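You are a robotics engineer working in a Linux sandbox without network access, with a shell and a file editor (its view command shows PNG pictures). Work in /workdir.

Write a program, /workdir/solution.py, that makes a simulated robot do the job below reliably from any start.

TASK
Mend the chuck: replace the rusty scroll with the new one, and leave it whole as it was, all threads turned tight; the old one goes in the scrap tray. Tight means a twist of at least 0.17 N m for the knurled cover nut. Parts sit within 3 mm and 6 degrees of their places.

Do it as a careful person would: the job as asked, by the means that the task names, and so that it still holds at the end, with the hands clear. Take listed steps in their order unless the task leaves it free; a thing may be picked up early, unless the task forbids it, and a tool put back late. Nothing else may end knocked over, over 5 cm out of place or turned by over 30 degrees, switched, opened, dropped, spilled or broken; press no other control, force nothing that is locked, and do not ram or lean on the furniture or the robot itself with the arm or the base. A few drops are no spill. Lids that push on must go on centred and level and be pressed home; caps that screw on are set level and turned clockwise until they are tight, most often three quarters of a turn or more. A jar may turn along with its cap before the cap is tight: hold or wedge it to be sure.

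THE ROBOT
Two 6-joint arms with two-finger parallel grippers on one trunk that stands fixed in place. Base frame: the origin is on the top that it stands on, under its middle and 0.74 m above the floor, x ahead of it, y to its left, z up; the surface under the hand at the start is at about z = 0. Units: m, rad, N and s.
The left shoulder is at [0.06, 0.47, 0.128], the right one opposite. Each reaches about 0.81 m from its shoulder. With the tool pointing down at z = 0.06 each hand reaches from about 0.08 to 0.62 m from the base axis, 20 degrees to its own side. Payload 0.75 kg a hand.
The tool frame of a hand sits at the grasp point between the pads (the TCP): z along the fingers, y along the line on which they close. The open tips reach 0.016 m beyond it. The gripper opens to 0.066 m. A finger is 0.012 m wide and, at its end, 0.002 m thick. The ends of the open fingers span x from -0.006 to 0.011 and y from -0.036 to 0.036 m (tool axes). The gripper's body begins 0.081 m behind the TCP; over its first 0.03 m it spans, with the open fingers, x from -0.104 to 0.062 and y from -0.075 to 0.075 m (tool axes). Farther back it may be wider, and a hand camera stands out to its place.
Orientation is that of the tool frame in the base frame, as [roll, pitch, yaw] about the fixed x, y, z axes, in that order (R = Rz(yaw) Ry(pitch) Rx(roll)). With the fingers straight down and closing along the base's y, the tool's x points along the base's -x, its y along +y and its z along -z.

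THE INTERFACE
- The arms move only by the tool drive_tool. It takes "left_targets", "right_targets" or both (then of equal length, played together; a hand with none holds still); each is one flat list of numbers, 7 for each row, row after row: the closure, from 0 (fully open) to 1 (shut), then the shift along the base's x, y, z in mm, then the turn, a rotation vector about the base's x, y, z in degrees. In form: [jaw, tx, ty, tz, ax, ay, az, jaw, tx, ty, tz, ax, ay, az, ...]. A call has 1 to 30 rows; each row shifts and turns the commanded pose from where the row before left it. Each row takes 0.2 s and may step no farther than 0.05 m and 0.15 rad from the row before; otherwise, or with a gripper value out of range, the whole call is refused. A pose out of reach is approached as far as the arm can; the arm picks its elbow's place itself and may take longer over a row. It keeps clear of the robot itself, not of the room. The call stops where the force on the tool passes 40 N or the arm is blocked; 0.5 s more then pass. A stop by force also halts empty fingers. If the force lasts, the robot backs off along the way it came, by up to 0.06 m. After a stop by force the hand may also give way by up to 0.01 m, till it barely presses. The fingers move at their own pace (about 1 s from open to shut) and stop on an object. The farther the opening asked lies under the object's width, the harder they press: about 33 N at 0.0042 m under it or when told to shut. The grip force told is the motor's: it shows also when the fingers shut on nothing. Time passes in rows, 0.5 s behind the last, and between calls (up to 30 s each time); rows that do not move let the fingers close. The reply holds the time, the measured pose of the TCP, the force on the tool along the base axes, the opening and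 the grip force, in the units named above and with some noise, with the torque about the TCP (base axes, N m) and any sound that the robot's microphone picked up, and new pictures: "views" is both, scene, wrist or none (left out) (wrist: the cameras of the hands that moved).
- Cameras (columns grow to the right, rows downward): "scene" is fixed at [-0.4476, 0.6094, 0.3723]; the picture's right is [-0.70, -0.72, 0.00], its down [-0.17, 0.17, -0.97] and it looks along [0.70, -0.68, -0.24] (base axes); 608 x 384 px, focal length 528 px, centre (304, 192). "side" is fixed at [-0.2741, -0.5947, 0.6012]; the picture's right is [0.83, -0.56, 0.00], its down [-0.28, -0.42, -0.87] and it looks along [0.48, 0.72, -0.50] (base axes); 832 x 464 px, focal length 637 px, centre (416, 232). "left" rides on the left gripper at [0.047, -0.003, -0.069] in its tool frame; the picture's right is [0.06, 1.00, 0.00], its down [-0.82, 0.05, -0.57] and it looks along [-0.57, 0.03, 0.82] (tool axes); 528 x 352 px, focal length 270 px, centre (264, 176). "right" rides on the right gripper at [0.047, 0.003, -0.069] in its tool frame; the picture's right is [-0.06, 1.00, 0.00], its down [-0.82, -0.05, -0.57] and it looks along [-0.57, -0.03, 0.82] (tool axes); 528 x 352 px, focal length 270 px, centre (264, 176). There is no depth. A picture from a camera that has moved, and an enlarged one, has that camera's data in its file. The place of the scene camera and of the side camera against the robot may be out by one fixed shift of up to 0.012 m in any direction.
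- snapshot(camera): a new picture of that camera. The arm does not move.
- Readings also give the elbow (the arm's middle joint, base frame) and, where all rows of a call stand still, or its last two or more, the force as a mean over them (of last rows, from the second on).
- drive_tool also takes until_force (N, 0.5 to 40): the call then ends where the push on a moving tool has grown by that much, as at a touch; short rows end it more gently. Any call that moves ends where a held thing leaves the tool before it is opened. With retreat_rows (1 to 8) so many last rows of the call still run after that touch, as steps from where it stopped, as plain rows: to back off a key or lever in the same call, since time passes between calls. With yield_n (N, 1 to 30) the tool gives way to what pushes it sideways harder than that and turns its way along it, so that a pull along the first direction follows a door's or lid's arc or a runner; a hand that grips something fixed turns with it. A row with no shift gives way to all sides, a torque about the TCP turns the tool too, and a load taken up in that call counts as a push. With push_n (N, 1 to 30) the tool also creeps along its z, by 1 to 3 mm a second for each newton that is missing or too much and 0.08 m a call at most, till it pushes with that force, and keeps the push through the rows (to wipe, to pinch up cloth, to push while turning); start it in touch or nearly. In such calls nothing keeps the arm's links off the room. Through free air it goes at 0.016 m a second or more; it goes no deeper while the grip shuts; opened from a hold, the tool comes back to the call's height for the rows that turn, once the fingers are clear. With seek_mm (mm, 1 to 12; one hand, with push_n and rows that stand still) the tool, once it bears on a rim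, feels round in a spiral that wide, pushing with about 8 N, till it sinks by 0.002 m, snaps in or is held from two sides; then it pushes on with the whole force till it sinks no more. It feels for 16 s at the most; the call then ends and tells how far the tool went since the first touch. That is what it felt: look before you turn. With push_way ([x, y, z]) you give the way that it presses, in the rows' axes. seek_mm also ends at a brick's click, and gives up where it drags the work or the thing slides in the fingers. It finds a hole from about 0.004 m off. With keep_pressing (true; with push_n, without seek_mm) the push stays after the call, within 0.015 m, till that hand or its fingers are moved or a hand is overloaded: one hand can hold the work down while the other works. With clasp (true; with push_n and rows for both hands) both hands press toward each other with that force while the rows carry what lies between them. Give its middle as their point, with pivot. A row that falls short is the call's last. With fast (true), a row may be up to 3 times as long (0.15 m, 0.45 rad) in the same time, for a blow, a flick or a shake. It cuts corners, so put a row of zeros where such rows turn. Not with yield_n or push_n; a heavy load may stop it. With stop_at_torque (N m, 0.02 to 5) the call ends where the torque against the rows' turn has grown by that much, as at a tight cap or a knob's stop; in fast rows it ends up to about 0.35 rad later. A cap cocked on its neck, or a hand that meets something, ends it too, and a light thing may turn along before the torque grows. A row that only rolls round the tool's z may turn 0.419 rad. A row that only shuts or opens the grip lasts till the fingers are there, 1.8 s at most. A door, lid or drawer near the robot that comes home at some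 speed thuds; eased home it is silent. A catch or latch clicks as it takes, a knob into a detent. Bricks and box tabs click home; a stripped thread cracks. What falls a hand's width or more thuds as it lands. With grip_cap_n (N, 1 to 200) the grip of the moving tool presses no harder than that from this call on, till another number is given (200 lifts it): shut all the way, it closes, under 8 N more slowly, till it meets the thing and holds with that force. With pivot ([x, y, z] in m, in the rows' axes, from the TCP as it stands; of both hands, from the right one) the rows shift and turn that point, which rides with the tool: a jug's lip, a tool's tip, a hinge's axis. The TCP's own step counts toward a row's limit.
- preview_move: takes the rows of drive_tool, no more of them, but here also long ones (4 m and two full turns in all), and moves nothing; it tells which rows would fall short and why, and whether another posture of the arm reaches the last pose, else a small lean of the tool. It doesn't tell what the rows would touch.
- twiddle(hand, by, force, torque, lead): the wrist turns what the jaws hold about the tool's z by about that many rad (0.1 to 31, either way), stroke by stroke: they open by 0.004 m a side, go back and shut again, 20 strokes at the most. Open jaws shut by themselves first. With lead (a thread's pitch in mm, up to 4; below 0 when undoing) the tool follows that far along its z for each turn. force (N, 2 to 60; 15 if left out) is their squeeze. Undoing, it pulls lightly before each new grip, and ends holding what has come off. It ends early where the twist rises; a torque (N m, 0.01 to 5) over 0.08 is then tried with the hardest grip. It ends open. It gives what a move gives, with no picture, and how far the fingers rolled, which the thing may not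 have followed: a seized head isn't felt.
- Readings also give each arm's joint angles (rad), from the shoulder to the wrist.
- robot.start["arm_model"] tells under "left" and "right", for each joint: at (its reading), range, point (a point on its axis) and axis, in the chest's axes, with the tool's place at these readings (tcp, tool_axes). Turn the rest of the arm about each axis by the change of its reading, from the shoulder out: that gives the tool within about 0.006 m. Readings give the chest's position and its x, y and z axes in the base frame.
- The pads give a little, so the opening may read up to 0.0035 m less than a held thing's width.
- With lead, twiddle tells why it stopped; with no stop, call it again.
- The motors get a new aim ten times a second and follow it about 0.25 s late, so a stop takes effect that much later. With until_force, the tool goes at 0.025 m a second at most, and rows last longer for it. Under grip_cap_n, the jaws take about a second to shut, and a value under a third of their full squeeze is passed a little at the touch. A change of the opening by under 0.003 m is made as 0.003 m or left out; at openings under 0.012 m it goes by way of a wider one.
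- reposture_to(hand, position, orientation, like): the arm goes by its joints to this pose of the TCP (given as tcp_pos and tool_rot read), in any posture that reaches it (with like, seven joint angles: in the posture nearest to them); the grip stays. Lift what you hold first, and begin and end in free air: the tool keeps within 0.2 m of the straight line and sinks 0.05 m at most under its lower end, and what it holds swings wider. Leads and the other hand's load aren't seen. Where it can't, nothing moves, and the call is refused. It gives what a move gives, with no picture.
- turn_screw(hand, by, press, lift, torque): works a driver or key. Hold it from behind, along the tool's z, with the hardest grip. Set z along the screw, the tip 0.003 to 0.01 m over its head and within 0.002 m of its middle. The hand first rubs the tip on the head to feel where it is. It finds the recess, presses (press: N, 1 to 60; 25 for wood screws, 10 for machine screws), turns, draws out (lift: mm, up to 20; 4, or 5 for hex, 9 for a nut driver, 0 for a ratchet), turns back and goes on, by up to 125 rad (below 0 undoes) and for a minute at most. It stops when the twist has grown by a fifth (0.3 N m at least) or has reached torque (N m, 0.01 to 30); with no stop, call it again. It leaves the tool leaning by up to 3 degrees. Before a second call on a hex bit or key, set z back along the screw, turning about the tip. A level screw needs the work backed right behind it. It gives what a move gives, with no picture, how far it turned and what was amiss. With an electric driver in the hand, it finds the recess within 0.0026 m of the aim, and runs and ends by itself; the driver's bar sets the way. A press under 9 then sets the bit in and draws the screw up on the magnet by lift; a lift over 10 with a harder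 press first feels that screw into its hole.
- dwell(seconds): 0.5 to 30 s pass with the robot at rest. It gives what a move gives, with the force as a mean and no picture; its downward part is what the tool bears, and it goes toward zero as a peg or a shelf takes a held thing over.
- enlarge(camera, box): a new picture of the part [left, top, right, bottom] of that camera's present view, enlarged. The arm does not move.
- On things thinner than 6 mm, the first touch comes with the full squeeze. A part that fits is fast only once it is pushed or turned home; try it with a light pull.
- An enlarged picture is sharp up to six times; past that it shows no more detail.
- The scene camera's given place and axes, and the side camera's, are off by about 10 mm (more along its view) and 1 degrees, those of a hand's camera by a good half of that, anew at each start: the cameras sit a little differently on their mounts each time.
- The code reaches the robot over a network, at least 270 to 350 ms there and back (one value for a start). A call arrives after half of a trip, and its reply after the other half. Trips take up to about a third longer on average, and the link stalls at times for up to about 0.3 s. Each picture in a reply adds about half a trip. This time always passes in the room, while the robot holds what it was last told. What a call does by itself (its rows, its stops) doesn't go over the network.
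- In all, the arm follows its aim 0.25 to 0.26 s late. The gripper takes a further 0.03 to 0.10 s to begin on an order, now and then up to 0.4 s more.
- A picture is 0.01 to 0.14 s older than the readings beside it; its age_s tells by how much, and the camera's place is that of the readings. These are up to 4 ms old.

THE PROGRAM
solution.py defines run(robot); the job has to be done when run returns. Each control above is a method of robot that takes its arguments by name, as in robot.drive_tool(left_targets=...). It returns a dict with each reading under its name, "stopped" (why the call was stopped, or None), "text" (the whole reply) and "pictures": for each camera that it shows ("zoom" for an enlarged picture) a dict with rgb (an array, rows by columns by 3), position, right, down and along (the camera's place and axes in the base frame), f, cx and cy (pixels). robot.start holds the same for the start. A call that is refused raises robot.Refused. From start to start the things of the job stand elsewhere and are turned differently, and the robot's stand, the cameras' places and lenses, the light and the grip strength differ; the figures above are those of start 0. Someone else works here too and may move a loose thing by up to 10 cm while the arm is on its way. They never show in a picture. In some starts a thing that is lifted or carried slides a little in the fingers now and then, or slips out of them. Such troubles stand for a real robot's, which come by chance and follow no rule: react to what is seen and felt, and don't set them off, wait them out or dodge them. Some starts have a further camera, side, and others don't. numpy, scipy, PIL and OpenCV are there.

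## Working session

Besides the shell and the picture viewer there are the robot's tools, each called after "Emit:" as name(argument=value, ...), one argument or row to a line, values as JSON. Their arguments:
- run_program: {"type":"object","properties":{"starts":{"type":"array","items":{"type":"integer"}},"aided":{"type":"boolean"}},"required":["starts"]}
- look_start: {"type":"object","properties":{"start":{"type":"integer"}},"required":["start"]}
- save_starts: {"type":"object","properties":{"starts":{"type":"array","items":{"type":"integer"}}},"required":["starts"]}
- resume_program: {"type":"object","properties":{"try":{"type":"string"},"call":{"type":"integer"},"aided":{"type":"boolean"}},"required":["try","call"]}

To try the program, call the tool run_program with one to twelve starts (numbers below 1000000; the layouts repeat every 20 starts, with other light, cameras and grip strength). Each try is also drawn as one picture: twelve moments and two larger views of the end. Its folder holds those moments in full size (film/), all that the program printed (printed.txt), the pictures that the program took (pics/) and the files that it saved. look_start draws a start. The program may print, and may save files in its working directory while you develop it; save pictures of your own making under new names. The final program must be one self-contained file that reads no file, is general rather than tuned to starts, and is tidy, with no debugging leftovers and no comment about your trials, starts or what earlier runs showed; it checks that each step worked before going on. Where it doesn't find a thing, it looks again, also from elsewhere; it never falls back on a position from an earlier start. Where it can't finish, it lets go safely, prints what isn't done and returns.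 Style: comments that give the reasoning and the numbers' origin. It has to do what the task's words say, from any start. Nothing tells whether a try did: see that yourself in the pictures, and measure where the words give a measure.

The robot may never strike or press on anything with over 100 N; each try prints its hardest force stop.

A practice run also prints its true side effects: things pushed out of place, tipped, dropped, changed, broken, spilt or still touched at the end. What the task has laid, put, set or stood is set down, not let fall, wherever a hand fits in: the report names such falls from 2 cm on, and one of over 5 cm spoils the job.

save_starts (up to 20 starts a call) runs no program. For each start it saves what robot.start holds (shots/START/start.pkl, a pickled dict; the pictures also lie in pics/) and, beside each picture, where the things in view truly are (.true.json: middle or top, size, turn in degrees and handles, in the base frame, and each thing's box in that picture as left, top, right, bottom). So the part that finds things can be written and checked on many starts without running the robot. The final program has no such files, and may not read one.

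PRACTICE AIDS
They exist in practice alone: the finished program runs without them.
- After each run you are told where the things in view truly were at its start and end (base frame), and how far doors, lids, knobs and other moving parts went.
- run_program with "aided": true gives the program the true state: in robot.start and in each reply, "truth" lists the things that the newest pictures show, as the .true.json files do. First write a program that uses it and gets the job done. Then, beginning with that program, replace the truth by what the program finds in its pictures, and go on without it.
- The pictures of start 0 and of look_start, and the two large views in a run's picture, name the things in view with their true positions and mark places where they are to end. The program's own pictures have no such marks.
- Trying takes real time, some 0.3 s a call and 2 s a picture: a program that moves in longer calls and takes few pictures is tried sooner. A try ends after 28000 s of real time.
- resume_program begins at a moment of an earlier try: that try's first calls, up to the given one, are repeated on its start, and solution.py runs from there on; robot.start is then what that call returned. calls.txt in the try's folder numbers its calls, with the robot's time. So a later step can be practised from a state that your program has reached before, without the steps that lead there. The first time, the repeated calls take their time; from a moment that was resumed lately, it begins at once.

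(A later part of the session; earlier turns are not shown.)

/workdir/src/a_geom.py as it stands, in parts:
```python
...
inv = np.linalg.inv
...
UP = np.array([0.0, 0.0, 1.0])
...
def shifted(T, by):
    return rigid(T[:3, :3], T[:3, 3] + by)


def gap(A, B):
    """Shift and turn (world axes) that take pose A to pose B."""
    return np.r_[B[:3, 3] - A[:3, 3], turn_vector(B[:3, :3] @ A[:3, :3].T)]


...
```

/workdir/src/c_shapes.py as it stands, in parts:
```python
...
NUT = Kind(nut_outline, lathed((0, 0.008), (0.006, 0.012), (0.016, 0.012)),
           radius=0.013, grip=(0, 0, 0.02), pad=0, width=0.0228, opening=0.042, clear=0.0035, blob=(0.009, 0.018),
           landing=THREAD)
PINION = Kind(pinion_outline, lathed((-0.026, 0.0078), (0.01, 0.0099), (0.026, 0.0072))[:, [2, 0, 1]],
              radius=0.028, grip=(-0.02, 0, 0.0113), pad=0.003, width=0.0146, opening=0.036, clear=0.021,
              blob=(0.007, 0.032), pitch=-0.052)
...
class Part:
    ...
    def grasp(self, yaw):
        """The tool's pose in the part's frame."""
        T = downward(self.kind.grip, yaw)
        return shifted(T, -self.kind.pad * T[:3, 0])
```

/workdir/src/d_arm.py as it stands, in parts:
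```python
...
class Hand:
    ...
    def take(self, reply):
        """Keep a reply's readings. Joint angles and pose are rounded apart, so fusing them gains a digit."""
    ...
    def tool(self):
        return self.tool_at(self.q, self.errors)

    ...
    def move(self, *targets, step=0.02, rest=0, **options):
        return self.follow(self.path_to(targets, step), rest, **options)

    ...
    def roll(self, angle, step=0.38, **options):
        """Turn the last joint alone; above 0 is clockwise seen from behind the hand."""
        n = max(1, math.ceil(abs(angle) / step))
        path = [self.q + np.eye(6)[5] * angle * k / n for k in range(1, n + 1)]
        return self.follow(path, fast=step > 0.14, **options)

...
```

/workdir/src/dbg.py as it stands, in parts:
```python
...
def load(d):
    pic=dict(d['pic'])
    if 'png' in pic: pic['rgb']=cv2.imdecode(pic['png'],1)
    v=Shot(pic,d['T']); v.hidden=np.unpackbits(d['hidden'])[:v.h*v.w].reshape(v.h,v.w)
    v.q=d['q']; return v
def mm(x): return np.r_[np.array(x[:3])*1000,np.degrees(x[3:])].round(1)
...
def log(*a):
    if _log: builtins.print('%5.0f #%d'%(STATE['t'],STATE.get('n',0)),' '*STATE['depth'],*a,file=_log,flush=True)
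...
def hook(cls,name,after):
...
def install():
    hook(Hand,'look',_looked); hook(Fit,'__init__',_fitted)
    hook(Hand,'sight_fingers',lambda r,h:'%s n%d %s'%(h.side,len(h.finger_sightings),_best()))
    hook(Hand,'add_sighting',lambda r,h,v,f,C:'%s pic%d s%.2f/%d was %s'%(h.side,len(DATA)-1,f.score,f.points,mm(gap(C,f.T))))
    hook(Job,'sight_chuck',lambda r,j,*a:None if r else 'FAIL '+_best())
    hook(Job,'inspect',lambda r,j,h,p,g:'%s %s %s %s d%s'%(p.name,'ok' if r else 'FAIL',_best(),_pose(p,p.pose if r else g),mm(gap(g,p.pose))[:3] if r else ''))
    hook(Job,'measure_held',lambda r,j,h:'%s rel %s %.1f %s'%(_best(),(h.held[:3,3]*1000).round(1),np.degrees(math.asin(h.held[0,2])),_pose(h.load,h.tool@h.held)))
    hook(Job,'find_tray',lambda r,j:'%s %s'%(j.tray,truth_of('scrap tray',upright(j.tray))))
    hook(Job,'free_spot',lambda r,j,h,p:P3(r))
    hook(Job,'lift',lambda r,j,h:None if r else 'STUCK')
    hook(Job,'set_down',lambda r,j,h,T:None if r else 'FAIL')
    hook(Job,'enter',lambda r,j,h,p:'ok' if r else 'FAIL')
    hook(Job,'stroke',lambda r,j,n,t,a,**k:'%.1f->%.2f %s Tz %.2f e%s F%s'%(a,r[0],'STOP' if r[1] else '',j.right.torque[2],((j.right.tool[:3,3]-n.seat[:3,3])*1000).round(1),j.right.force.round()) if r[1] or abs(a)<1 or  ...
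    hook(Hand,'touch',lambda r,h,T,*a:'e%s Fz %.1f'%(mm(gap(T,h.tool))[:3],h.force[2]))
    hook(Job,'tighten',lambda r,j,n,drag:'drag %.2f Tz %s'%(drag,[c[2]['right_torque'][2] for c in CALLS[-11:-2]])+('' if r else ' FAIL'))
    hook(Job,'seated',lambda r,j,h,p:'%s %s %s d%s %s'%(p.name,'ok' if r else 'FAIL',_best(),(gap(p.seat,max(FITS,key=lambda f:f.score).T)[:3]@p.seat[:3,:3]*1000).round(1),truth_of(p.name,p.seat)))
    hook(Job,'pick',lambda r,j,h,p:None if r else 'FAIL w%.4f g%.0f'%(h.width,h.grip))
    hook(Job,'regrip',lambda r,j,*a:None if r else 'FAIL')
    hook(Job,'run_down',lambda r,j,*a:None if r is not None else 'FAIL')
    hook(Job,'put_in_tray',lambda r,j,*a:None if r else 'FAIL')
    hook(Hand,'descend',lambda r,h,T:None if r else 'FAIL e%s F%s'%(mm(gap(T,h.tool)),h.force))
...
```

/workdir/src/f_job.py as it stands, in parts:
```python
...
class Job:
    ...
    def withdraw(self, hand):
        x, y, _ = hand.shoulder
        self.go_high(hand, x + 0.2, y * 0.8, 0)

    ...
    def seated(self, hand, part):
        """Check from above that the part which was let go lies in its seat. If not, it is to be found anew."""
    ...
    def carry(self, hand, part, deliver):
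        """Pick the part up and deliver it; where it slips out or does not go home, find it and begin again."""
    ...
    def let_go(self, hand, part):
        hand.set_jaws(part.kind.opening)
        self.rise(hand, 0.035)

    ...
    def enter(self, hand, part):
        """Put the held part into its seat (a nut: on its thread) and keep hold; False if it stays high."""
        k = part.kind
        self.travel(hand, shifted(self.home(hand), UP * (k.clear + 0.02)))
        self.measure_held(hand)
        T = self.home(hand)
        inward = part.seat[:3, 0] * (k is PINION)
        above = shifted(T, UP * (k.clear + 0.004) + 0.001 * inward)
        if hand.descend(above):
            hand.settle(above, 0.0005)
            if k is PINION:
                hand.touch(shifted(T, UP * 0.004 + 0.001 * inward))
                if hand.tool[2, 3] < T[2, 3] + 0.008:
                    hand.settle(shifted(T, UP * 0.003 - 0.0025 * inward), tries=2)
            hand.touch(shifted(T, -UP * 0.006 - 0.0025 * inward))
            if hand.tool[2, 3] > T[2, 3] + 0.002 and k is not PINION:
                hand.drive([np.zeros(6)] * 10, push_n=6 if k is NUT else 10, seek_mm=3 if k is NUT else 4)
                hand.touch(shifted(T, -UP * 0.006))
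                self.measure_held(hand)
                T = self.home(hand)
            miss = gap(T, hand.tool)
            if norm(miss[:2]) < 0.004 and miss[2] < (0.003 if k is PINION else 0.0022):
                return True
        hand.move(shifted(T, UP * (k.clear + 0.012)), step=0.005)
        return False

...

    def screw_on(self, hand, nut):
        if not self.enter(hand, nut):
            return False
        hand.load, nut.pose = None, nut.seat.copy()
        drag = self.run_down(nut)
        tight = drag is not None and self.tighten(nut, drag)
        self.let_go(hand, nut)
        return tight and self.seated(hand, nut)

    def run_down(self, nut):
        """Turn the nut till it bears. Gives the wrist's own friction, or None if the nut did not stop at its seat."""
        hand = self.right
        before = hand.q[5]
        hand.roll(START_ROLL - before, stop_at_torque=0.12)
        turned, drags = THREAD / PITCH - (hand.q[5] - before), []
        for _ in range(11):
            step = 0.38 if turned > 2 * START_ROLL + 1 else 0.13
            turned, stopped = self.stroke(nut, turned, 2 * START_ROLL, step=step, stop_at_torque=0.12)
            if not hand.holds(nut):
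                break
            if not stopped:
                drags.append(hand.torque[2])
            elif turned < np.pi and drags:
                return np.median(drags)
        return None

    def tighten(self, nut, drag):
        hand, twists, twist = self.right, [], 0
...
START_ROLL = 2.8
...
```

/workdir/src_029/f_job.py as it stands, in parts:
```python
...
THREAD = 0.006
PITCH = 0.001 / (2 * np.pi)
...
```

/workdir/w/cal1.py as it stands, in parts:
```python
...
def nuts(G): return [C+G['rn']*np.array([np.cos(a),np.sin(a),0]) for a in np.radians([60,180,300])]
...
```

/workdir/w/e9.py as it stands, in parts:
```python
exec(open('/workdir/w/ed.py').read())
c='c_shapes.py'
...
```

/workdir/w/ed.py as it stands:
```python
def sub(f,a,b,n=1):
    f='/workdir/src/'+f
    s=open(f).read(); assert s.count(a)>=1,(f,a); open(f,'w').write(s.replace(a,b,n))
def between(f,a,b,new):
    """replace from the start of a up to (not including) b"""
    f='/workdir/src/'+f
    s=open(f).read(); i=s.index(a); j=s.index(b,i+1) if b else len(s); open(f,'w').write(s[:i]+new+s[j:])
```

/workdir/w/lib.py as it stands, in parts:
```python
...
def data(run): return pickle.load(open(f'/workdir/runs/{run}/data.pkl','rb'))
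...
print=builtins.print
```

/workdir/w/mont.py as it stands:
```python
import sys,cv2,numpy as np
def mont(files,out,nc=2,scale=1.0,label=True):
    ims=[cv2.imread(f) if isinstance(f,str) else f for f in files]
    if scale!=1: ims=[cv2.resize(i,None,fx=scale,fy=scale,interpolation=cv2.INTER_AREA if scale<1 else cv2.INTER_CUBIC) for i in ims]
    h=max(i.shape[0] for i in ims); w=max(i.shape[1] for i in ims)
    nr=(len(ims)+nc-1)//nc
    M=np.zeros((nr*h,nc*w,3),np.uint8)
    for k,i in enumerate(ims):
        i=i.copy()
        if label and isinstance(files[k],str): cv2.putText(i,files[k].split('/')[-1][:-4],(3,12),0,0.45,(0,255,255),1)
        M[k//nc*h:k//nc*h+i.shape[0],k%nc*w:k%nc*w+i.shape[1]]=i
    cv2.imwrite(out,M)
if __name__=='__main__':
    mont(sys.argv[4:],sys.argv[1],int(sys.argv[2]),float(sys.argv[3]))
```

```bash
cd /workdir && cat w/lib.py w/calls.py w/sum.sh mk.sh && cat src/c_shapes.py && sed -n 296,318p src/f_job.py
```

```text
import sys,glob; sys.path.insert(0,'/workdir/w')
from mont import mont
for f in sorted(glob.glob('/workdir/src/[a-f]_*.py'))+['/workdir/src/dbg.py']: exec(compile(open(f).read(),f,'exec'))
def data(run): return pickle.load(open(f'/workdir/runs/{run}/data.pkl','rb'))
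KINDS={'nut':NUT,'cover':COVER,'pinion':PINION,'new scroll':SCROLL,'rusty scroll':SCROLL}
print=builtins.print
exec(open('/workdir/w/lib.py').read())
D,kw=pickle.load(open(f'/workdir/runs/{sys.argv[1]}/data.pkl','rb'))
t0,t1=float(sys.argv[2]),float(sys.argv[3]); s=sys.argv[4] if len(sys.argv)>4 else 'right'
for n,k,r in kw['calls']:
    if n in('snapshot','enlarge') or not t0<=r['t']<=t1: continue
    rows=np.array(k.get(s+'_targets',[0]*7)).reshape(-1,7)
    print('%.1f'%r['t'],len(rows),'j%.2f'%rows[-1,0],rows[:,1:].sum(0).round(1),{a:b for a,b in k.items() if 'targets' not in a and b} or '',(np.array(r[s+'_tcp_pos'])*1000).round(1),'q5',r[s+'_joint angles'][6],'F',r[s+'_ft_force'],'Tz',r[s+'_torque'][2],'w',r[s+'_gripper_width'],r[s+'_gripper_force'],(r['stopped'] or '')[11:90],r.get('heard',''))
#!/bin/bash
# usage: sum.sh 029
for d in /workdir/runs/$1_*; do echo "--- $(basename $d)"; grep -E 'FAIL|STOP stop|STUCK|HEARD|slipped|GIVEUP|CRASH|DONE|The ' $d/log.txt | grep -v 'sight_chuck FAIL' | cut -c1-${2:-150}; done
#!/bin/bash
# usage: mk.sh ["python line" ...]   (debug build)
cd /workdir; cat src/[a-f]_*.py src/dbg.py > solution.py; for l in "$@"; do if [ -f "$l" ]; then cat "$l"; else echo "$l"; fi >> solution.py; done; python3 -m py_compile solution.py


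STUD_ANGLES = np.radians([60, 180, 300])
SLOT_ANGLES = np.radians([0, 120, 240])
STUDS = [0.0555 * level(a) for a in STUD_ANGLES]
RIM, STUD_TOP = 0.0878, 0.1015
THREAD = 0.006
PITCH = 0.001 / (2 * np.pi)


def plate_outline(eye):
    corners = [np.array([0.0752 * x, 0.0853 * y, 0]) for x, y in ((1, 1), (-1, 1), (-1, -1), (1, -1))]
    sides = []
    for a, b in zip(corners, corners[1:] + corners[:1]):
        z = UP * (0.0017 if (eye - a) @ (a + b) > 0 else 0.0071)
        sides.append(line(a + z, b + z, 24, BLUE))
    return unhidden(np.vstack(sides), eye, [(0, 0, 0.064, 0.02, 0.087)])


def closed_chuck(nuts=(0, 1, 2)):
    def shape(eye):
        parts = [ring(UP * 0.092, 0.06235, 110, GREEN, eye, 0.0891), ring(UP * 0.1118, 0.02083, 30),
                 ring(UP * 0.1118, 0.0149, 40), plate_outline(eye)]
        parts += [ring(STUDS[i] + UP * 0.1079, 0.00325, 14, DARK) for i in nuts]
        solids = [(*STUDS[i][:2], 0.013, 0.092, 0.1075) for i in nuts]
        solids += [(0, 0, 0.0205, 0.092, 0.1115), (0, 0, 0.0615, 0.087, 0.0915)]
        return unhidden(np.vstack(parts), eye, solids)
    return shape


def open_chuck(eye):
    rim = np.vstack([ring(UP * RIM, 0.06245, 90), ring(UP * RIM, 0.048, 72, hole=True)])
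    parts = [ring(UP * 0.0872, 0.0149, 30, DARK), ring(UP * 0.0872, 0.0191, 30), plate_outline(eye)]
    for a in SLOT_ANGLES:
        along, across = level(a), level(a + np.pi / 2)
        rim = rim[(abs(rim[:, :3] @ across) > 0.011) | (rim[:, :3] @ along < 0)]
        parts += [line(*[r * along + s * across + UP * RIM for r in (0.05, 0.06)], 8) for s in (0.0084, -0.0084)]
    parts += [ring(s + UP * STUD_TOP, 0.0019, 8) for s in STUDS]
    return unhidden(np.vstack(parts + [rim]), eye, [(*s[:2], 0.003, RIM, 0.098) for s in STUDS])


def scroll_outline(eye):
    rings = [ring(UP * 0.009, 0.04736, 90), ring(UP * 0.03046, 0.02485, 48), ring(UP * 0.03014, 0.01968, 48, hole=True)]
    return unhidden(np.vstack(rings), eye, [(0, 0, 0.0245, 0.01, 0.03)])


def cover_outline(eye):
    rings = [ring(UP * 0.004, 0.06235, 110, GREEN, eye, 0.0011), ring(UP * 0.0238, 0.02083, 30),
             ring(UP * 0.0238, 0.0149, 40)] + [ring(s + UP * 0.004, 0.00368, 14, hole=True) for s in STUDS]
    return unhidden(np.vstack(rings), eye, [(0, 0, 0.0205, 0.004, 0.0235)])


def nut_outline(eye):
    return np.vstack([ring(UP * 0.01576, 0.01205, 72), ring(UP * 0.0157, 0.00334, 32, DARK)])


def toppled_nut_outline(eye):
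    """All edges of a nut, for any side: a knurled disc of 24 x 10 mm on a collar of 16 x 6 mm."""
    parts = [ring(UP * 0.0157, 0.00334, 24, DARK), ring(UP * 0, 0.00334, 24, DARK, hole=True),
             ring(UP * 0, 0.008, 40), ring(UP * 0.006, 0.012, 56), ring(UP * 0.016, 0.012, 56)]
    for radius, z0, z1, n in ((0.012, 0.006, 0.016, 10), (0.008, 0, 0.006, 4)):
        half = math.acos(min(1, radius / norm(eye[:2])))
        flanks = [radius * level(math.atan2(eye[1], eye[0]) + a) for a in (half, -half)]
        parts += [line(w + UP * z0, w + UP * z1, n) for w in flanks]
    return unhidden(np.vstack(parts), eye, [(0, 0, 0.0118, 0.0061, 0.0156), (0, 0, 0.0078, 0.0001, 0.0061)])


def frustum(eye, z0, r0, z1, r1, cap, n):
    """Silhouette of a dark cone stump round z: its two flanks and the end that is turned toward cap."""
    slope = (r0 - r1) / (z1 - z0)
    end = ring(UP * z1, r1, 28) if cap > 0 else ring(UP * z0, r0, 28)
    out = np.cross(end[:, 3:6], UP) + UP * slope
    edge = (((eye - end[:, :3]) * out).sum(1) > 0) != ((eye - end[:, :3])[:, 2] * cap > 0)
    parts, outward = [end[edge]], [out[edge] + UP * cap]
    half = math.acos(np.clip((r0 - slope * (eye[2] - z0)) / max(norm(eye[:2]), 1e-6), -1, 1))
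    for side in (1, -1):
        w = level(math.atan2(eye[1], eye[0]) + side * half)
        parts.append(line(r0 * w + UP * z0, r1 * w + UP * z1, n))
        outward.append(np.tile(w + UP * slope, (n, 1)))
    P, T = np.vstack(parts)[:, :3], np.vstack(parts)[:, 3:6]
    return pack(P, T * np.sign((np.cross(P - eye, T) * np.vstack(outward)).sum(1))[:, None], DARK)


def pinion_outline(eye):
    """The pinion's frame has x along the shaft, toward the toothed head."""
    eye = eye[[1, 2, 0]]
    shaft = unhidden(frustum(eye, -0.026, 0.0078, 0.01, 0.0078, -1, 22), eye, [(0, 0, 0.0092, 0.0105, 0.018)])
    return np.vstack([shaft, frustum(eye, 0.01, 0.0099, 0.026, 0.00717, 1, 10)])[:, [2, 0, 1, 5, 3, 4, 6]]


FINGER = np.array([[-0.01217, 0.00292, -0.014], [-0.00127, -0.00012, 0.016], [0.00856, -0.00012, 0.016],
                   [0.00856, 0.00197, 0.016], [0.01453, 0.01515, -0.014]])


def finger_outline(width):
    parts = []
    for side in (1, -1):
        corners = (FINGER + [0, width / 2, 0]) * [1, side, 1]
        for i, n in ((0, 30), (1, 14), (3, 30)):
            a, b = corners[i], corners[i + 1]
            a, b = a + (b - a) * 0.05, b + (a - b) * 0.05
            parts.append(line(a, b, n, DARK) if side < 0 else line(b, a, n, DARK))
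    outline = np.vstack(parts)
    return lambda eye: outline


def lathed(*profile):
    """Points on the rings (height, radius) of a round part."""
    return np.vstack([ring(UP * z, radius, 16)[:, :3] for z, radius in profile])


@dataclasses.dataclass(eq=False)
class Kind:
    outline: object
    hull: np.ndarray        # points round it, in its own frame
    radius: float           # of its footprint
    grip: tuple             # the TCP's place in its own frame
    pad: float              # how far along the tool's x that place lies from the middle of the pads
    width: float            # the opening that is read while it is held
    opening: float          # of the fingers on their way to it
    clear: float            # how far over its landing it comes free of the chuck
    blob: tuple             # radii of a disc that it fills and of one that holds it
    pitch: float = 0.0      # about its y, when it lies on the table
    landing: float = 0.0    # how far over its seat it stays when it is only put on


SCROLL = Kind(scroll_outline, lathed((0, 0.024), (0, 0.048), (0.009, 0.048), (0.031, 0.025)),
              radius=0.048, grip=(0, 0, 0.031), pad=0.003, width=0.0495, opening=0.063, clear=0.0323, blob=(0.042, 0.054))
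COVER = Kind(cover_outline, lathed((0, 0.03), (0, 0.063), (0.004, 0.063), (0.024, 0.021)),
             radius=0.063, grip=(0, 0, 0.023), pad=0.003, width=0.041, opening=0.06, clear=0.0135, blob=(0.056, 0.07))
NUT = Kind(nut_outline, lathed((0, 0.008), (0.006, 0.012), (0.016, 0.012)),
           radius=0.013, grip=(0, 0, 0.02), pad=0, width=0.0228, opening=0.042, clear=0.0035, blob=(0.009, 0.018),
           landing=THREAD)
PINION = Kind(pinion_outline, lathed((-0.026, 0.0078), (0.01, 0.0099), (0.026, 0.0072))[:, [2, 0, 1]],
              radius=0.028, grip=(-0.02, 0, 0.0113), pad=0.003, width=0.0146, opening=0.036, clear=0.021,
              blob=(0.007, 0.032), pitch=-0.052)
DISC = UP * 0.011           # the middle of a nut's knurled disc


class Part:
    def __init__(self, name, kind, colour, seat, pose=None):
        self.name, self.kind, self.colour, self.seat = name, kind, colour, seat
        self.pose = pose

    @property
    def at_seat(self):
        return norm(self.pose[:2, 3] - self.seat[:2, 3]) < 0.006 and abs(self.pose[2, 3] - self.seat[2, 3]) < 0.015

    def nearest_seat(self, T):
        """The seat, for the cover turned to the one of its three ways that is nearest to T."""
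        ways = SLOT_ANGLES if self.kind is COVER else [0]
        return min((self.seat @ upright([0, 0, 0], a) for a in ways), key=lambda S: abs(twist(S, T)))

    def toppled(self, T):
        return self.kind is NUT and tilt(T) > 0.5

    def outline(self, T):
        return toppled_nut_outline if self.toppled(T) else self.kind.outline

    def standing(self, p, R):
        """The pose with the axes R whose middle is over p and whose lowest point is as high as p."""
        points = self.kind.hull @ R.T
        middle = R @ DISC if self.kind is NUT else np.zeros(3)
        return rigid(R, p - [middle[0], middle[1], points[:, 2].min()])

    def lying(self, p, yaw, tip=0.0):
        return self.standing(p, turn(UP * yaw) @ turn([0, self.kind.pitch + tip, 0]))

    def ways_to_lie(self, p):
        """The poses in which it may rest at p. A nut also rests on its collar's edge (56 degrees), side or face."""
        around = np.radians(range(0, 360, 20))
        if self.kind is NUT:
            return [self.lying(p, 0), self.lying(p, 0, np.pi), *(self.lying(p, a, t) for a in around for t in (0.98, 1.57))]
        if self.kind is COVER:
            return [self.lying(p, heading(self.pose) + a) for a in np.radians(range(-50, 51, 10))]
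        return [self.lying(p, a) for a in (around if self.kind is PINION else [0])]

    def grasp(self, yaw):
        """The tool's pose in the part's frame."""
        T = downward(self.kind.grip, yaw)
        return shifted(T, -self.kind.pad * T[:3, 0])


    def seated(self, hand, part):
        """Check from above that the part which was let go lies in its seat. If not, it is to be found anew."""
        k = part.kind
        spread = np.array([0.003, 0.003, 0.001 if k is PINION else 0.002, 0.01, 0.01, 0.03])
        seat = part.nearest_seat(part.pose)
        for _ in range(2):
            fit = best_fit([hand.look()], k.outline, seat, spread, MEDIUM, tries=4, enough=0.85)
            miss = gap(seat, fit.T)
            if fit.score > 0.42 and norm(miss[:2]) < 0.0025 and miss[2] < 0.0028:
                part.pose = part.seat
                return True
            self.rise(hand, 0.012)
        part.pose = seat.copy()
        return False

    # Handling

    def grasp(self, hand, part):
        """The tool's pose for taking the part: within reach, clear of its neighbours, with little turning."""
        heights = ndimage.maximum_filter(self.heights(part), 3)
        points = hand_points(part.kind.opening)
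        points = points[points[:, 2] < 0]
```

```bash
cd /workdir && cat src/a_geom.py src/b_vision.py src/e_table.py
```

```text
import contextlib
import dataclasses
import functools
import itertools
import math

import cv2
import numpy as np
from scipy import ndimage
from scipy.optimize import least_squares
from scipy.spatial.transform import Rotation

inv = np.linalg.inv
norm = np.linalg.norm
UP = np.array([0.0, 0.0, 1.0])


def turn(vector):
    return Rotation.from_rotvec(vector).as_matrix()


def turn_vector(R):
    return Rotation.from_matrix(R).as_rotvec()


def rigid(R=None, p=(0, 0, 0)):
    T = np.eye(4)
    T[:3, 3] = p
    if R is not None:
        T[:3, :3] = R
    return T


def apply(T, points):
    return np.asarray(points) @ T[:3, :3].T + T[:3, 3]


def shifted(T, by):
    return rigid(T[:3, :3], T[:3, 3] + by)


def gap(A, B):
    """Shift and turn (world axes) that take pose A to pose B."""
    return np.r_[B[:3, 3] - A[:3, 3], turn_vector(B[:3, :3] @ A[:3, :3].T)]


def nudged(T, by):
    return rigid(turn(by[3:]) @ T[:3, :3], T[:3, 3] + by[:3])


def level(angle):
    """The horizontal unit vector at this angle."""
    return np.array([math.cos(angle), math.sin(angle), 0.0])


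def upright(p, yaw=0.0):
    return rigid(turn(UP * yaw), p)


def heading(T):
    return math.atan2(T[1, 0], T[0, 0])


def twist(A, B):
    """How far pose B is turned from pose A about their z."""
    M = A[:3, :3].T @ B[:3, :3]
    return math.atan2(M[1, 0] - M[0, 1], M[0, 0] + M[1, 1])


def tilt(T):
    return math.acos(np.clip(T[2, 2], -1, 1))


def wrap(angle, period=2 * math.pi):
    return (angle + period / 2) % period - period / 2


def downward(p, yaw, lean=0.0):
    """Tool pose with the fingers down and the camera looking toward yaw; lean tips the fingers that way."""
    return rigid(turn(UP * yaw) @ turn([0, -lean, 0]) @ np.diag([-1.0, 1.0, -1.0]), p)


ANY, GREEN, BLUE, DARK = range(4)


class Shot:
    """A picture together with the pose T of its camera."""

    def __init__(self, picture, T):
        self.rgb = np.ascontiguousarray(picture['rgb'])
        self.img = cv2.GaussianBlur(self.rgb.astype(np.float32), (0, 0), 0.7)
        self.f = picture['f']
        self.centre = np.array([picture['cx'], picture['cy']]) - 0.5
        self.T = T
        self.h, self.w = self.rgb.shape[:2]
        self.hidden = np.zeros((self.h, self.w), np.uint8)
        logs = np.log(self.img + 10)
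        r, g, b = logs[..., 0], logs[..., 1], logs[..., 2]
        blue = np.clip(b - np.maximum(r, g), -0.05, 0.2) * 300
        self.cues = np.dstack([np.clip(np.minimum(g - r, g - b + 0.12), -0.03, 0.18) * 400, blue,
                               -np.clip(logs.mean(2), 3.6, 4.7) * 80 - np.maximum(blue, 20)]).astype(np.float32)

    def colours(self):
        """Masks of the materials. Colour is taken against the table's own, which cancels the camera's cast."""
        logs = np.log(cv2.GaussianBlur(self.img, (0, 0), 0.8) + 10)
        red, yellow, light = logs[..., 0] - logs[..., 1], logs[..., 1] - logs[..., 2], logs.mean(2)
        table = (abs(red - 0.19) < 0.13) & (abs(yellow - 0.36) < 0.17) & (light > 4.3)
        usual = [np.median(c[table]) for c in (red, yellow, light)] if table.mean() > 0.03 else (0.19, 0.34, 4.9)
        red, yellow, light = red - usual[0], yellow - usual[1], light - usual[2]
        return {'wood': (abs(red) < 0.085) & (abs(yellow) < 0.14) & (light > -0.85),
                'steel': (yellow < -0.13) & (red > -0.3) & (red < 0.02) & (light > -0.65),
                'grey': (yellow < -0.11) & (red > -0.3) & (red < 0.03),
                'rust': (red > 0.09) & (red < 0.55) & (yellow < 0.1),
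                'red': red > 0.55,
                'green': (red < -0.33) & (yellow > -0.4),
                'black': (light < -0.85) & (red < 0.05) & (red > -0.33) & (yellow < -0.14)}

    @property
    def eye(self):
        return self.T[:3, 3]

    def project(self, points):
        X = (np.asarray(points) - self.eye) @ self.T[:3, :3]
        return self.f * X[..., :2] / np.maximum(X[..., 2:], 1e-4) + self.centre

    def ray(self, uv):
        uv = np.asarray(uv, float)
        return np.concatenate([(uv - self.centre) / self.f, np.ones(uv.shape[:-1] + (1,))], -1) @ self.T[:3, :3].T

    def at_height(self, uv, z):
        d = self.ray(uv)
        return self.eye + d * ((z - self.eye[2]) / np.minimum(d[..., 2:], -1e-3))

    @staticmethod
    def sample(image, uv):
        return cv2.remap(image, uv[..., 0].astype(np.float32), uv[..., 1].astype(np.float32),
                         cv2.INTER_LINEAR, borderMode=cv2.BORDER_REPLICATE)

    def hide(self, points):
        """Mask out what the hull of these points covers."""
        uv = np.clip(self.project(points), -5000, 5000).astype(np.int32)
        cv2.fillConvexPoly(self.hidden, cv2.convexHull(uv), 1)

    def sees(self, uv):
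        i = np.clip(uv.round(), 0, [self.w - 1, self.h - 1]).astype(int)
        inside = (uv[..., 0] > 2) & (uv[..., 0] < self.w - 3) & (uv[..., 1] > 2) & (uv[..., 1] < self.h - 3)
        return inside & (self.hidden[i[..., 1], i[..., 0]] == 0)

    def edges(self, uv, normal, cue, reach):
        """Offsets along the outward normals of the best edges within reach (pixels), and which exist."""
        along = np.c_[-normal[:, 1], normal[:, 0]][:, None]
        steps = np.arange(-reach - 1, reach + 1.01, 0.5)
        grid = uv[:, None] + steps[None, :, None] * normal[:, None]
        colour = sum(self.sample(self.img, grid + a * along) for a in (-1, 0, 1)) / 3
        change = norm(colour[:, 2:] - colour[:, :-2], axis=2)
        rows = np.arange(len(uv))
        weight = np.sqrt(change)
        if cue.any():
            like = sum(self.sample(self.cues, grid + a * along) for a in (-1, 1))[rows, :, np.maximum(cue - 1, 0)] / 2
            fall = cv2.dilate(np.maximum(like[:, :-2] - like[:, 2:], 0), np.ones((1, 3)))
            weight = np.where(cue[:, None] > 0, np.sqrt(weight * fall) * (fall > 2), weight)
        steps = steps[1:-1]
        peak = (change[:, 1:-1] >= change[:, 2:]) & (change[:, 1:-1] > change[:, :-2]) & (change[:, 1:-1] > 3)
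        score = weight[:, 1:-1] * peak * np.exp(-0.5 * (steps[1:-1] / (0.8 * reach)) ** 2)
        i = score.argmax(1) + 1
        a, b, c = change[rows, i - 1], change[rows, i], change[rows, i + 1]
        return steps[i] + 0.25 * (a - c) / np.minimum(a - 2 * b + c, -1e-6), score.max(1) > 0


def pack(points, tangents, cue):
    return np.c_[points, tangents, np.full(len(points), cue)]


def ring(centre, radius, n, cue=ANY, eye=None, low=None, hole=False):
    """A level circle; with low, the outline of a cylinder that reaches down to that height."""
    a = (np.arange(n) + 0.5) * 2 * np.pi / n
    out = np.c_[np.cos(a), np.sin(a), 0 * a]
    points = np.array(centre) + radius * out
    if low is not None:
        points[((eye - points) * out).sum(1) > 0, 2] = low
    return pack(points, np.cross(UP, out) * (-1 if hole else 1), cue)


def line(a, b, n, cue=ANY):
    a, b = np.array(a, float), np.array(b, float)
    return pack(a + (b - a) * (np.arange(n) + 0.5)[:, None] / n, np.tile((b - a) / norm(b - a), (n, 1)), cue)


def unhidden(outline, eye, cylinders):
    """The points that no upright cylinder (x, y, radius, bottom, top) hides from the eye."""
    P = outline[:, :3]
    d = eye - P
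    rise = np.where(abs(d[:, 2]) < 1e-6, 1e-6, d[:, 2])
    hid = np.zeros(len(P), bool)
    for x, y, radius, z0, z1 in cylinders:
        t0, t1 = np.sort(np.clip((np.array([z0, z1]) - P[:, 2:]) / rise[:, None], 0, 1), 1).T
        w = np.array([x, y]) - P[:, :2]
        t = np.clip((w * d[:, :2]).sum(1) / ((d[:, :2] ** 2).sum(1) + 1e-12), t0, t1)
        hid |= (t1 > t0 + 1e-6) & (norm(w - t[:, None] * d[:, :2], axis=1) < radius)
    return outline[~hid]


def measure(shot, shape, T, reach):
    """The shape's visible points at pose T, their normals in the picture, and the edges found there."""
    outline = shape(apply(inv(T), shot.eye))
    P = apply(T, outline[:, :3])
    uv = shot.project(P)
    keep = shot.sees(uv) & ((P - shot.eye) @ shot.T[:3, 2] > 0.01)
    P, uv, outline = P[keep], uv[keep], outline[keep]
    if len(P) == 0:
        return P, np.zeros((0, 2)), np.zeros(0), np.zeros(0, bool)
    t = shot.project(P + 1e-4 * outline[:, 3:6] @ T[:3, :3].T) - uv
    normal = np.c_[-t[:, 1], t[:, 0]] / (norm(t, axis=1, keepdims=True) + 1e-12)
    return (P, normal, *shot.edges(uv, normal, outline[:, 6].astype(int), reach))


class Fit:
    """Pose of a shape whose outline lies on the edges of one or more shots.

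    prior is the expected pose and spread its standard deviations (shift, then turn; world axes).
    info is the inverse covariance that the edges give, score the share of the outline that is confirmed.
    """

    def __init__(self, shots, shape, prior, spread, reaches, start=None):
        T = prior if start is None else start
        pull = np.diag(1 / np.array(spread, float) ** 2)
        self.info = np.zeros((6, 6))
        for reach in reaches:
            J, off = self.linearise(shots, shape, T, reach)
            if len(off) < 6:
                break
            x, x0 = np.zeros(6), gap(prior, T)
            for scale in np.geomspace(reach * 0.7, max(0.35, reach / 8), 6):
                w = 1 / (1 + ((off - J @ x) / scale) ** 2) ** 2 / max(0.7, reach / 3) ** 2
                self.info = J.T @ (J * w[:, None])
                x = np.linalg.solve(self.info + pull, J.T @ (w * off) - pull @ x0)
            T = nudged(T, x)
        self.T, self.points, self.hits = T, 0, 0
        for shot in shots:
            zoom = max(1, round(shot.f / 270))
            _, _, off, ok = measure(shot, shape, T, 2.5 * zoom)
            self.points += len(off)
            self.hits += int((ok & (abs(off) < 0.8 * zoom)).sum())
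        self.score = self.hits / max(self.points, 1)

    @staticmethod
    def linearise(shots, shape, T, reach):
        slopes, offsets = [], []
        for shot in shots:
            P, normal, off, ok = measure(shot, shape, T, reach)
            P, normal, R = P[ok], normal[ok], shot.T[:3, :3]
            X = (P - shot.eye) @ R
            g = (shot.f / X[:, 2:] * np.c_[normal, -(normal * X[:, :2]).sum(1) / X[:, 2]]) @ R.T
            slopes.append(np.c_[g, np.cross(P - T[:3, 3], g)])
            offsets.append(off[ok])
        return np.vstack(slopes), np.concatenate(offsets)


COARSE = (20, 14, 10, 7, 5, 3, 2, 2)
MEDIUM = (10, 7, 5, 3, 2, 2)
FINE = (5, 3, 2, 2)


def best_fit(shots, shape, prior, spread, reaches, tries=6, enough=0.9):
    """The best of several fits that start from scattered poses."""
    scatter = np.random.default_rng(0)
    best = None
    for i in range(tries):
        start = nudged(prior, scatter.normal(0, 0.4, 6) * spread * (i > 0))
        fit = Fit(shots, shape, prior, spread, reaches, start)
        if best is None or fit.score * math.sqrt(fit.points) > best.score * math.sqrt(best.points):
            best = fit
        if best.score > enough:
            break
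    return best


class Table:
    """A map of the table: where bare wood was seen, and how high the rest may stand."""

    CELL = 0.004
    CORNER = np.array([-0.16, -0.88])

    def __init__(self):
        x, y = np.mgrid[:220, :380] * self.CELL
        self.cells = np.dstack([x + self.CORNER[0], y + self.CORNER[1], 0 * x])
        self.bare = np.zeros(x.shape, bool)

    def flatten(self, shot, colour, height):
        """A colour's mask as it would lie on a level plane at this height, and the cells that the shot shows."""
        uv = shot.project(self.cells + UP * height)
        seen = shot.sees(uv) & self.disc(shot.eye, 1.6 * (shot.eye[2] - height))
        return (shot.sample(shot.colours[colour].astype(np.float32), uv) > 0.5) & seen, seen

    def note(self, shot):
        self.bare |= self.flatten(shot, 'wood', 0)[0]

    def disc(self, centre, radius):
        return (self.cells[..., 0] - centre[0]) ** 2 + (self.cells[..., 1] - centre[1]) ** 2 < radius ** 2

    def index(self, points):
        i = ((points[..., :2] - self.CORNER) / self.CELL).round().astype(int)
        i = np.clip(i, 0, np.array(self.bare.shape) - 1)
        return i[..., 0], i[..., 1]

    def blobs(self, shot, colour, height, inner, outer):
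        """Places at this height where the colour fills a disc of the inner radius and ends within the outer."""
        mask, seen = (m.astype(np.float32) for m in self.flatten(shot, colour, height))
        n = int(outer / self.CELL) + 4
        r = np.hypot(*np.mgrid[-n:n + 1, -n:n + 1]) * self.CELL

        def share(region):
            kernel = region.astype(np.float32) / region.sum()
            return cv2.filter2D(mask, -1, kernel) / np.maximum(cv2.filter2D(seen, -1, kernel), 0.6)
        score = cv2.GaussianBlur(share(r <= inner) - share((r > outer) & (r <= outer + 0.012)), (0, 0), 1.2)
        peaks = (score == ndimage.maximum_filter(score, n)) & (score > 0.4)
        return list(self.cells[peaks][np.argsort(-score[peaks])])

    def heights(self, things):
        """The height of each cell, given the known things as (centre, radius, top)."""
        known = np.zeros(self.bare.shape)
        for centre, radius, top in things:
            known = np.maximum(known, self.disc(centre, radius) * top)
        unknown = ndimage.binary_opening(~self.bare & (known == 0) & (self.cells[..., 0] > 0), iterations=2)
        rows = np.arange(len(unknown))[:, None]
        depth = (rows - np.maximum.accumulate(rows * ~unknown, axis=0)) * self.CELL
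        guessed = ndimage.maximum_filter1d(np.minimum(1.8 * depth, 0.27), 15, axis=1)
        return np.maximum(known, guessed)


def hand_points(width):
    """Points on the underside of the fingers, the camera and the gripper's body, in the tool frame."""
    y = width / 2
    points = [[x, side * (y + out), z] for side in (1, -1) for x, out, z in (
        (0.004, 0.002, 0.016), (-0.012, 0.008, -0.014), (0.015, 0.015, -0.014), (-0.025, 0.02, -0.045),
        (0.025, 0.036, -0.045))]
    points += [[x, y, -0.055] for x in (0.04, 0.07) for y in (-0.02, 0, 0.02)]
    points += [[x, y, -0.081] for x in np.linspace(-0.104, 0.062, 8) for y in np.linspace(-0.075, 0.075, 7)]
    return np.array(points)
```

```bash
cd /workdir && cat > w/fz.py <<'E'
exec(open('/workdir/w/lib.py').read())
for d in sorted(glob.glob('/workdir/runs/031_*')):
    try: D,kw=pickle.load(open(d+'/data.pkl','rb'))
    except Exception as e: print(d,e); continue
    C=[c for c in kw['calls'] if c[0]=='drive_tool' and 'right_targets' in c[1]]
    dn,up,lift=[],[],[]
    for i,(a,b) in enumerate(zip(C,C[1:])):
        dz=(b[2]['right_tcp_pos'][2]-a[2]['right_tcp_pos'][2])*1000
        rows=np.array(b[1]['right_targets']).reshape(-1,7); cmd=rows[:,3].sum()
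        if len(b[1])>1 and any(k in b[1] for k in('until_force','push_n')): continue
        F=b[2]['right_ft_force'][2]
        if -12<dz<-1.5 and len(rows)<4: dn.append(F)
        if 1.5<dz<12 and len(rows)<4: up.append(F)
    p=lambda x:np.percentile(x,[0,5,50,95,100]).round(1)
    print(d[-7:],'down',len(dn),p(dn),'up',len(up),p(up))
E
python3 w/fz.py
```

```text
_start0 down 241 [-6.9 -1.4  2.1  3.2  3.7] up 76 [-11.4  -9.6  -4.6  -1.8  -0.9]
_start1 down 373 [-6.7 -1.2  2.1  3.4  6.3] up 98 [-10.9  -9.9  -4.6  -2.    0.1]
start12 down 344 [-4.8 -0.3  2.3  3.3  5.7] up 80 [-10.7  -9.8  -4.4  -2.1   0.2]
start16 down 343 [-3.1 -0.9  2.5  3.6 10.7] up 77 [-11.2  -9.3  -5.   -1.8   1.2]
start17 down 346 [-2.7 -0.5  2.7  3.7  6.8] up 72 [-11.7 -10.2  -5.1  -2.9  -0.5]
start18 down 333 [-5.6 -1.2  2.2  3.6  6.2] up 84 [-11.8  -9.7  -4.7  -0.3   1.2]
start19 down 234 [-4.8 -1.6  2.   3.3  6. ] up 82 [-10.8  -9.5  -4.4  -0.8   0.8]
_start2 down 266 [-7.3 -1.6  2.   3.4  8.5] up 93 [-11.8  -9.9  -4.5   0.7   1.5]
start32 down 360 [-4.  -0.3  2.3  3.3  5.6] up 81 [-10.4  -9.2  -4.5  -2.1   1.2]
_start4 down 368 [-6.9 -1.9  2.1  3.4  5.7] up 86 [-11.5  -9.2  -4.3  -1.4   0.8]
_start6 down 427 [-7.1 -0.3  2.5  3.7  9.4] up 89 [-11.3  -9.4  -4.7  -0.3   2. ]
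_start7 down 159 [-5.  -0.9  2.   3.2  4.1] up 46 [-9.7 -8.6 -4.1 -0.6  0. ]
```

```bash
cd /workdir && cat w/ed.py; grep -nE '==|slipped|FAIL|HEARD|GIVEUP' runs/031_start2/log.txt | tail -22 | cut -c1-200; echo; tail -22 runs/031_start7/log.txt | cut -c1-200
```

```text
def sub(f,a,b,n=1):
    f='/workdir/src/'+f
    s=open(f).read(); assert s.count(a)>=1,(f,a); open(f,'w').write(s.replace(a,b,n))
def between(f,a,b,new):
    """replace from the start of a up to (not including) b"""
    f='/workdir/src/'+f
    s=open(f).read(); i=s.index(a); j=s.index(b,i+1) if b else len(s); open(f,'w').write(s[:i]+new+s[j:])
18:   86 #35  == 1 find the scrap tray cp call 35
29:  141 #60  == 2 nut cp call 60
35:  336 #177  == 3 nut cp call 177
40:  515 #279  The nut slipped out of the fingers.
46:  557 #309  == 4 nut cp call 309
52:  741 #419  == 5 cover cp call 419
57:  793 #449  == 6 pinion cp call 449
62:  841 #479  == 7 pinion cp call 479
67:  896 #512  == 8 pinion cp call 512
72:  944 #543  == 9 put the rusty scroll in the tray cp call 543
78: 1024 #588  == 10 new scroll cp call 588
85: 1081 #626  == 11 pinion cp call 626
93: 1138 #663  == 12 pinion cp call 663
101: 1208 #707  == 13 pinion cp call 707
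109: 1271 #748  == 14 cover cp call 748
116: 1325 #786  == 15 nut cp call 786
125: 1534 #915  == 16 nut cp call 915
129: 1561 #932  The nut slipped out of the fingers.
130: 1568 #937   inspect nut FAIL pic70 s0.36/104 [88.9 -96.4 0.0 y-149 t0.0] true [ 103 -121   11] y-133 t56 d
131: 1600 #951   inspect nut FAIL pic74 s0.38/104 [93.5 -120.6 0.0 y-0 t0.0] true [ 103 -121   11] y-133 t56 d
132: 1639 #967   inspect nut FAIL pic79 s0.43/104 [93.6 -121.7 0.0 y0 t0.0] true [ 103 -121   11] y-133 t56 d
133: 1652 #971  GIVEUP in 16 nut : the nut is not in sight

  780 #422   touch e[ 1.9  1.  10.1] Fz -0.5
  786 #426  == 6 pinion cp call 426
  814 #446    measure_held pic28 s0.76/55 rel [-16.5   0.   12.4] 0.3 [213.3 7.7 122.1 y-178 t0.5] true [228   1 123] y87 t90
  814 #446  free_spot [32.0 -208.0 9.0 y-178 t3.0]
  821 #448   measure_held pic29 s0.87/53 rel [-16.5  -0.   12.8] 0.2 [33.3 -206.1 41.2 y-178 t2.8] true [  36 -204   43] y110 t92
  834 #457   touch e[-0.8  0.   7.4] Fz 0.0
  840 #461  == 7 pinion cp call 461
  870 #480    measure_held pic30 s0.73/63 rel [-19.3  -0.5  14. ] 0.1 [126.7 50.6 120.0 y-58 t0.4] true [142  48 122] y-153 t90
  870 #480  free_spot [352.0 -344.0 9.0 y-28 t3.0]
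  881 #483   measure_held pic31 s0.76/63 rel [-18.9  -0.6  12.8] 0.3 [352.6 -340.1 50.6 y-27 t2.3] true [ 349 -355   49] y-78 t92
  893 #491   touch e[ 2.1  0.6 10.8] Fz 2.1
  898 #495  == 8 pinion cp call 495
  925 #513    measure_held pic32 s0.65/60 rel [-17.3  -0.4  11.8] -0.3 [131.9 -45.4 119.5 y62 t0.3] true [142 -49 120] y142 t90
  925 #513  free_spot [280.0 -408.0 9.0 y62 t3.0]
  935 #516   measure_held pic33 s0.78/60 rel [-17.2  -0.5  11.6] -0.3 [282.3 -406.2 42.1 y62 t4.4] true [ 274 -418   41] y96 t94
  946 #523   touch e[ 1.9  0.2 10.2] Fz 0.2
  951 #527  == 9 put the rusty scroll in the tray cp call 527
  973 #536  find_tray [0.18  0.288 0.   ] true [200 280  16] y-90 t0
  984 #540    add_sighting left pic38 s0.73/189 was [ 0.  -0.5 -0.5 -0.1 -0.1 -0. ]
 1007 #558  The rusty scroll slipped out of the fingers.
 1014 #563   inspect rusty scroll FAIL pic39 s0.29/167 [156.0 4.2 55.5 y2 t0.0] true [168   2 103] y-89 t1 d
 1050 #579  GIVEUP in 9 put the rusty scroll in the tray : the rusty scroll is not in sight
```

```bash
cd /workdir && cat > w/e10.py <<'E'
exec(open('/workdir/w/ed.py').read())
sub('f_job.py',"if hand.tool[2, 3] > T[2, 3] + 0.002 and k is not PINION:","if hand.tool[2, 3] > T[2, 3] + (0.0007 if k is NUT else 0.002) and k is not PINION:")
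between('f_job.py',"    def screw_on(","        for _ in range(11):",'''    def screw_on(self, hand, nut):
        if not self.enter(hand, nut):
            return False
        before = hand.q[5]
        hand.roll(START_ROLL - before, stop_at_torque=0.12)
        if not self.holds_down(hand):
            return False
        hand.load, nut.pose = None, nut.seat.copy()
        drag = self.run_down(nut, THREAD / PITCH - (hand.q[5] - before))
        tight = drag is not None and self.tighten(nut, drag)
        self.let_go(hand, nut)
        return tight and self.seated(hand, nut)

    @staticmethod
    def holds_down(hand):
        """Pull lightly: a nut that has taken its thread holds the hand down, a loose one comes along."""
        T = hand.tool
        for z in (0.004, 0.007, 0.01):
            hand.move(shifted(T, UP * z))
            if hand.force[2] < -11:
                return True
        return False

    def run_down(self, nut, turned):
        """Turn the nut till it bears. Gives the wrist's own friction, or None if the nut did not stop at its seat."""
        hand, drags = self.right, []
''')
sub('dbg.py',"    hook(Job,'regrip'","    hook(Job,'screw_on',lambda r,j,*a:None if r else 'FAIL')\n    f0=Job.holds_down\n    def hd(h):\n        T=h.tool; r=f0(h); log('holds_down','ok' if r else 'FAIL',mm(gap(T,h.tool))[:3],h.force); return r\n    Job.holds_down=staticmethod(hd)\n    hook(Job,'regrip'")
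E
python3 w/e10.py && cat > w/x_mid.py <<'E'
# resume in the middle of a step, right after a slip: MID=(run, step, call)
RESUME='%s/cp_%d.pkl'%MID[:2]
_steps=Job.steps
def steps(self):
    S=_steps(self); name,step=S[MID[1]]
    def mid():
        D,kw=pickle.load(open('/workdir/runs/%s/data.pkl'%MID[0],'rb')); rb=self.right.robot
        for n in self.nuts: n.colour='grey'
        for p in self.parts:
            if p.pose is None: p.pose=p.seat
        t=rb.start['t']; d=[d for d in D if d['t']<=t and d['load']][-1]
        h=getattr(self,d['side'])
        for x in (self.right,self.left): x.take(rb.start)
        rb.n=MID[2]; h.jaw=1.0; h.held=d['held']
        if h is self.left: self.tray=np.array(TRAY)
        part=self.old if h is self.left else self.nuts[(MID[1]-2)%13] if name=='nut' else self.pinions[(MID[1]-6)%5] if name=='pinion' else self.cover if name=='cover' else self.new
        real=self.put_in_tray if h is self.left else self.park if MID[1]<9 else self.screw_on if name=='nut' else self.insert
        h.load=part; first=[1]
        def deliver(h,p):
            if first: first.pop(); raise Slipped
            return real(h,p)
        self.carry(h,part,deliver); self.withdraw(h)
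    S[MID[1]]=(name,mid); return S
Job.steps=steps
E
./mk.sh "MID=('031_start7',9,558)" "TRAY=[0.18,0.288,0]" "LAST=9" w/x_mid.py; sed -n 555,562p runs/031_start7/calls.txt | cut -c1-150; sed -n 929,935p runs/031_start2/calls.txt | cut -c1-150
```

```text
555 1003.4 s drive_tool
556 1004.5 s drive_tool
557 1005.6 s drive_tool
558 1006.7 s drive_tool
559 1009.2 s drive_tool
560 1010.6 s drive_tool
561 1011.9 s drive_tool
562 1014.2 s drive_tool
929 1554.3 s drive_tool
930 1555.3 s drive_tool
931 1555.6 s enlarge
932 1560.8 s drive_tool
933 1562.4 s drive_tool
934 1563.6 s drive_tool
935 1565.1 s drive_tool
```

Emit:
resume_program(
  try="031_start7",
  call=558,
  aided=true,
)

```text
start 7: the program ran to its end; ended at 1098 s after 47 calls; force stops 1, the hardest at 40 N; side effects: none; picture: runs/033_start7/film.png
truly, at the start (base frame, m): new scroll middle [0.143, -0.202, 0.016], turned 15.0 degrees; green back cover middle [0.17, 0.0, 0.1], turned -90.0 degrees; bevel pinion middle [0.226, 0.0, 0.077], turned 89.0 degrees; bevel pinion middle [0.142, 0.049, 0.077], turned -150.0 degrees; bevel pinion middle [0.142, -0.049, 0.077], turned 151.0 degrees; knurled cover nut middle [0.198, -0.048, 0.1], turned -90.0 degrees; knurled cover nut middle [0.198, 0.048, 0.1], turned -90.0 degrees; knurled cover nut middle [0.114, 0.0, 0.1], turned -90.0 degrees; scrap top [0.2, 0.28, 0.004], turned -90.0 degrees; leaflet middle [0.42, -0.051, 0.133], turned -93.0 degrees; scrap tray middle [0.2, 0.28, 0.016], turned -90.0 degrees
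truly, at the end (base frame, m): new scroll middle [0.451, -0.379, 0.016], turned -129.0 degrees; green back cover middle [0.24, -0.303, 0.012], turned -120.0 degrees; bevel pinion middle [0.033, -0.207, 0.009], turned 100.0 degrees; bevel pinion middle [0.348, -0.36, 0.009], turned 50.0 degrees; bevel pinion middle [0.275, -0.42, 0.009], turned 137.0 degrees; knurled cover nut middle [0.268, -0.187, 0.008], turned 51.0 degrees; knurled cover nut middle [0.23, -0.142, 0.008], turned 80.0 degrees; knurled cover nut middle [0.069, -0.144, 0.008], turned -11.0 degrees; rusty scroll middle [0.168, 0.002, 0.103], turned -89.0 degrees; scrap top [0.2, 0.28, 0.004], turned -90.0 degrees; scrap tray middle [0.2, 0.28, 0.016], turned -90.0 degrees; lid middle [0.55, -0.56, 0.153], turned -90.0 degrees; box of nitrile gloves middle [0.53, 0.48, 0.033], turned -85.0 degrees; penetrating oil can middle [0.55, -0.56, 0.081], turned -90.0 degrees; leaflet middle [0.42, -0.051, 0.133], turned -93.0 degrees
The new scroll slipped out of the fingers.
GIVEUP in 9 put the rusty scroll in the tray : the right arm is held up on its way
```

```bash
cd /workdir && cut -c1-220 runs/033_start7/log.txt | head -50; python3 - <<'E'
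exec(open('/workdir/w/lib.py').read())
D,kw=data('031_start7')
for d in D[-10:]: print(d['t'],d['tag'],d['side'],d['load'])
E
```

```text
    0 #0  == 9 put the rusty scroll in the tray cp call 527
    0 #0  The new scroll slipped out of the fingers.
 1008 #559  STOP stopped in row 1 (left hand): the held thing left the tool; the commanded pose is now the measured one
 1019 #564   inspect new scroll FAIL pic0 s0.32/149 [279.2 -377.0 0.0 y-0 t0.0] true [ 143 -202   16] y15 t0 d
 1037 #571   inspect new scroll ok pic2 s0.82/167 [139.8 -198.1 -0.9 y-0 t0.5] true [ 143 -202   16] y15 t0 d[ 1.6 -5.6 -1.3]
 1050 #583    measure_held pic3 s0.78/130 rel [ 2.3  0.1 29.8] -0.1 [139.2 -198.7 20.7 y-0 t0.2] true [ 142 -202   37] y15 t0
 1055 #585  GIVEUP in 9 put the rusty scroll in the tray : the right arm is held up on its way
 1055 #585  free_spot [456.0 -360.0 0.3 y-144 t0.3]
 1057 #586   STOP stopped in row 6 (right hand): the force on the tool passed its limit at 40 N (the readings are from after the
 1068 #590   measure_held pic4 s0.73/131 rel [ 2.2  0.  29.8] -0.1 [457.4 -354.7 37.9 y-144 t2.8] true [ 452 -374   50] y-129 t3
 1079 #599   touch e[ 1.   0.7 11.4] Fz 9.7
935.2 measure_held right pinion
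961.7 find_tray left None
964.4 find_tray left None
970.4 find_tray left None
973.4 find_tray left None
984.5 pick left None
1014.2 inspect left None
1019.9 find left None
1027.5 find left None
1039.4 find left None
```

```bash
cd /workdir && python3 - <<'E'
s=open('w/x_mid.py').read()
s=s.replace("t=rb.start['t']; d=[d for d in D if d['t']<=t and d['load']][-1]\n        h=getattr(self,d['side'])","t=rb.start['t']; d=[d for d in D if d['t']<=t][-1]\n        h=getattr(self,d['side'])")
s=s.replace("rb.n=MID[2]; h.jaw=1.0; h.held=d['held']","rb.n=MID[2]; h.jaw=1.0")
s=s.replace("h.load=part; first=[1]","h.held=d['held'] if d['load'] else inv(part.grasp(0)); h.load=part; first=[1]")
open('w/x_mid.py','w').write(s)
E
./mk.sh "MID=('031_start7',9,558)" "TRAY=[0.18,0.288,0]" "LAST=9" w/x_mid.py
```

```text
(no output)
```

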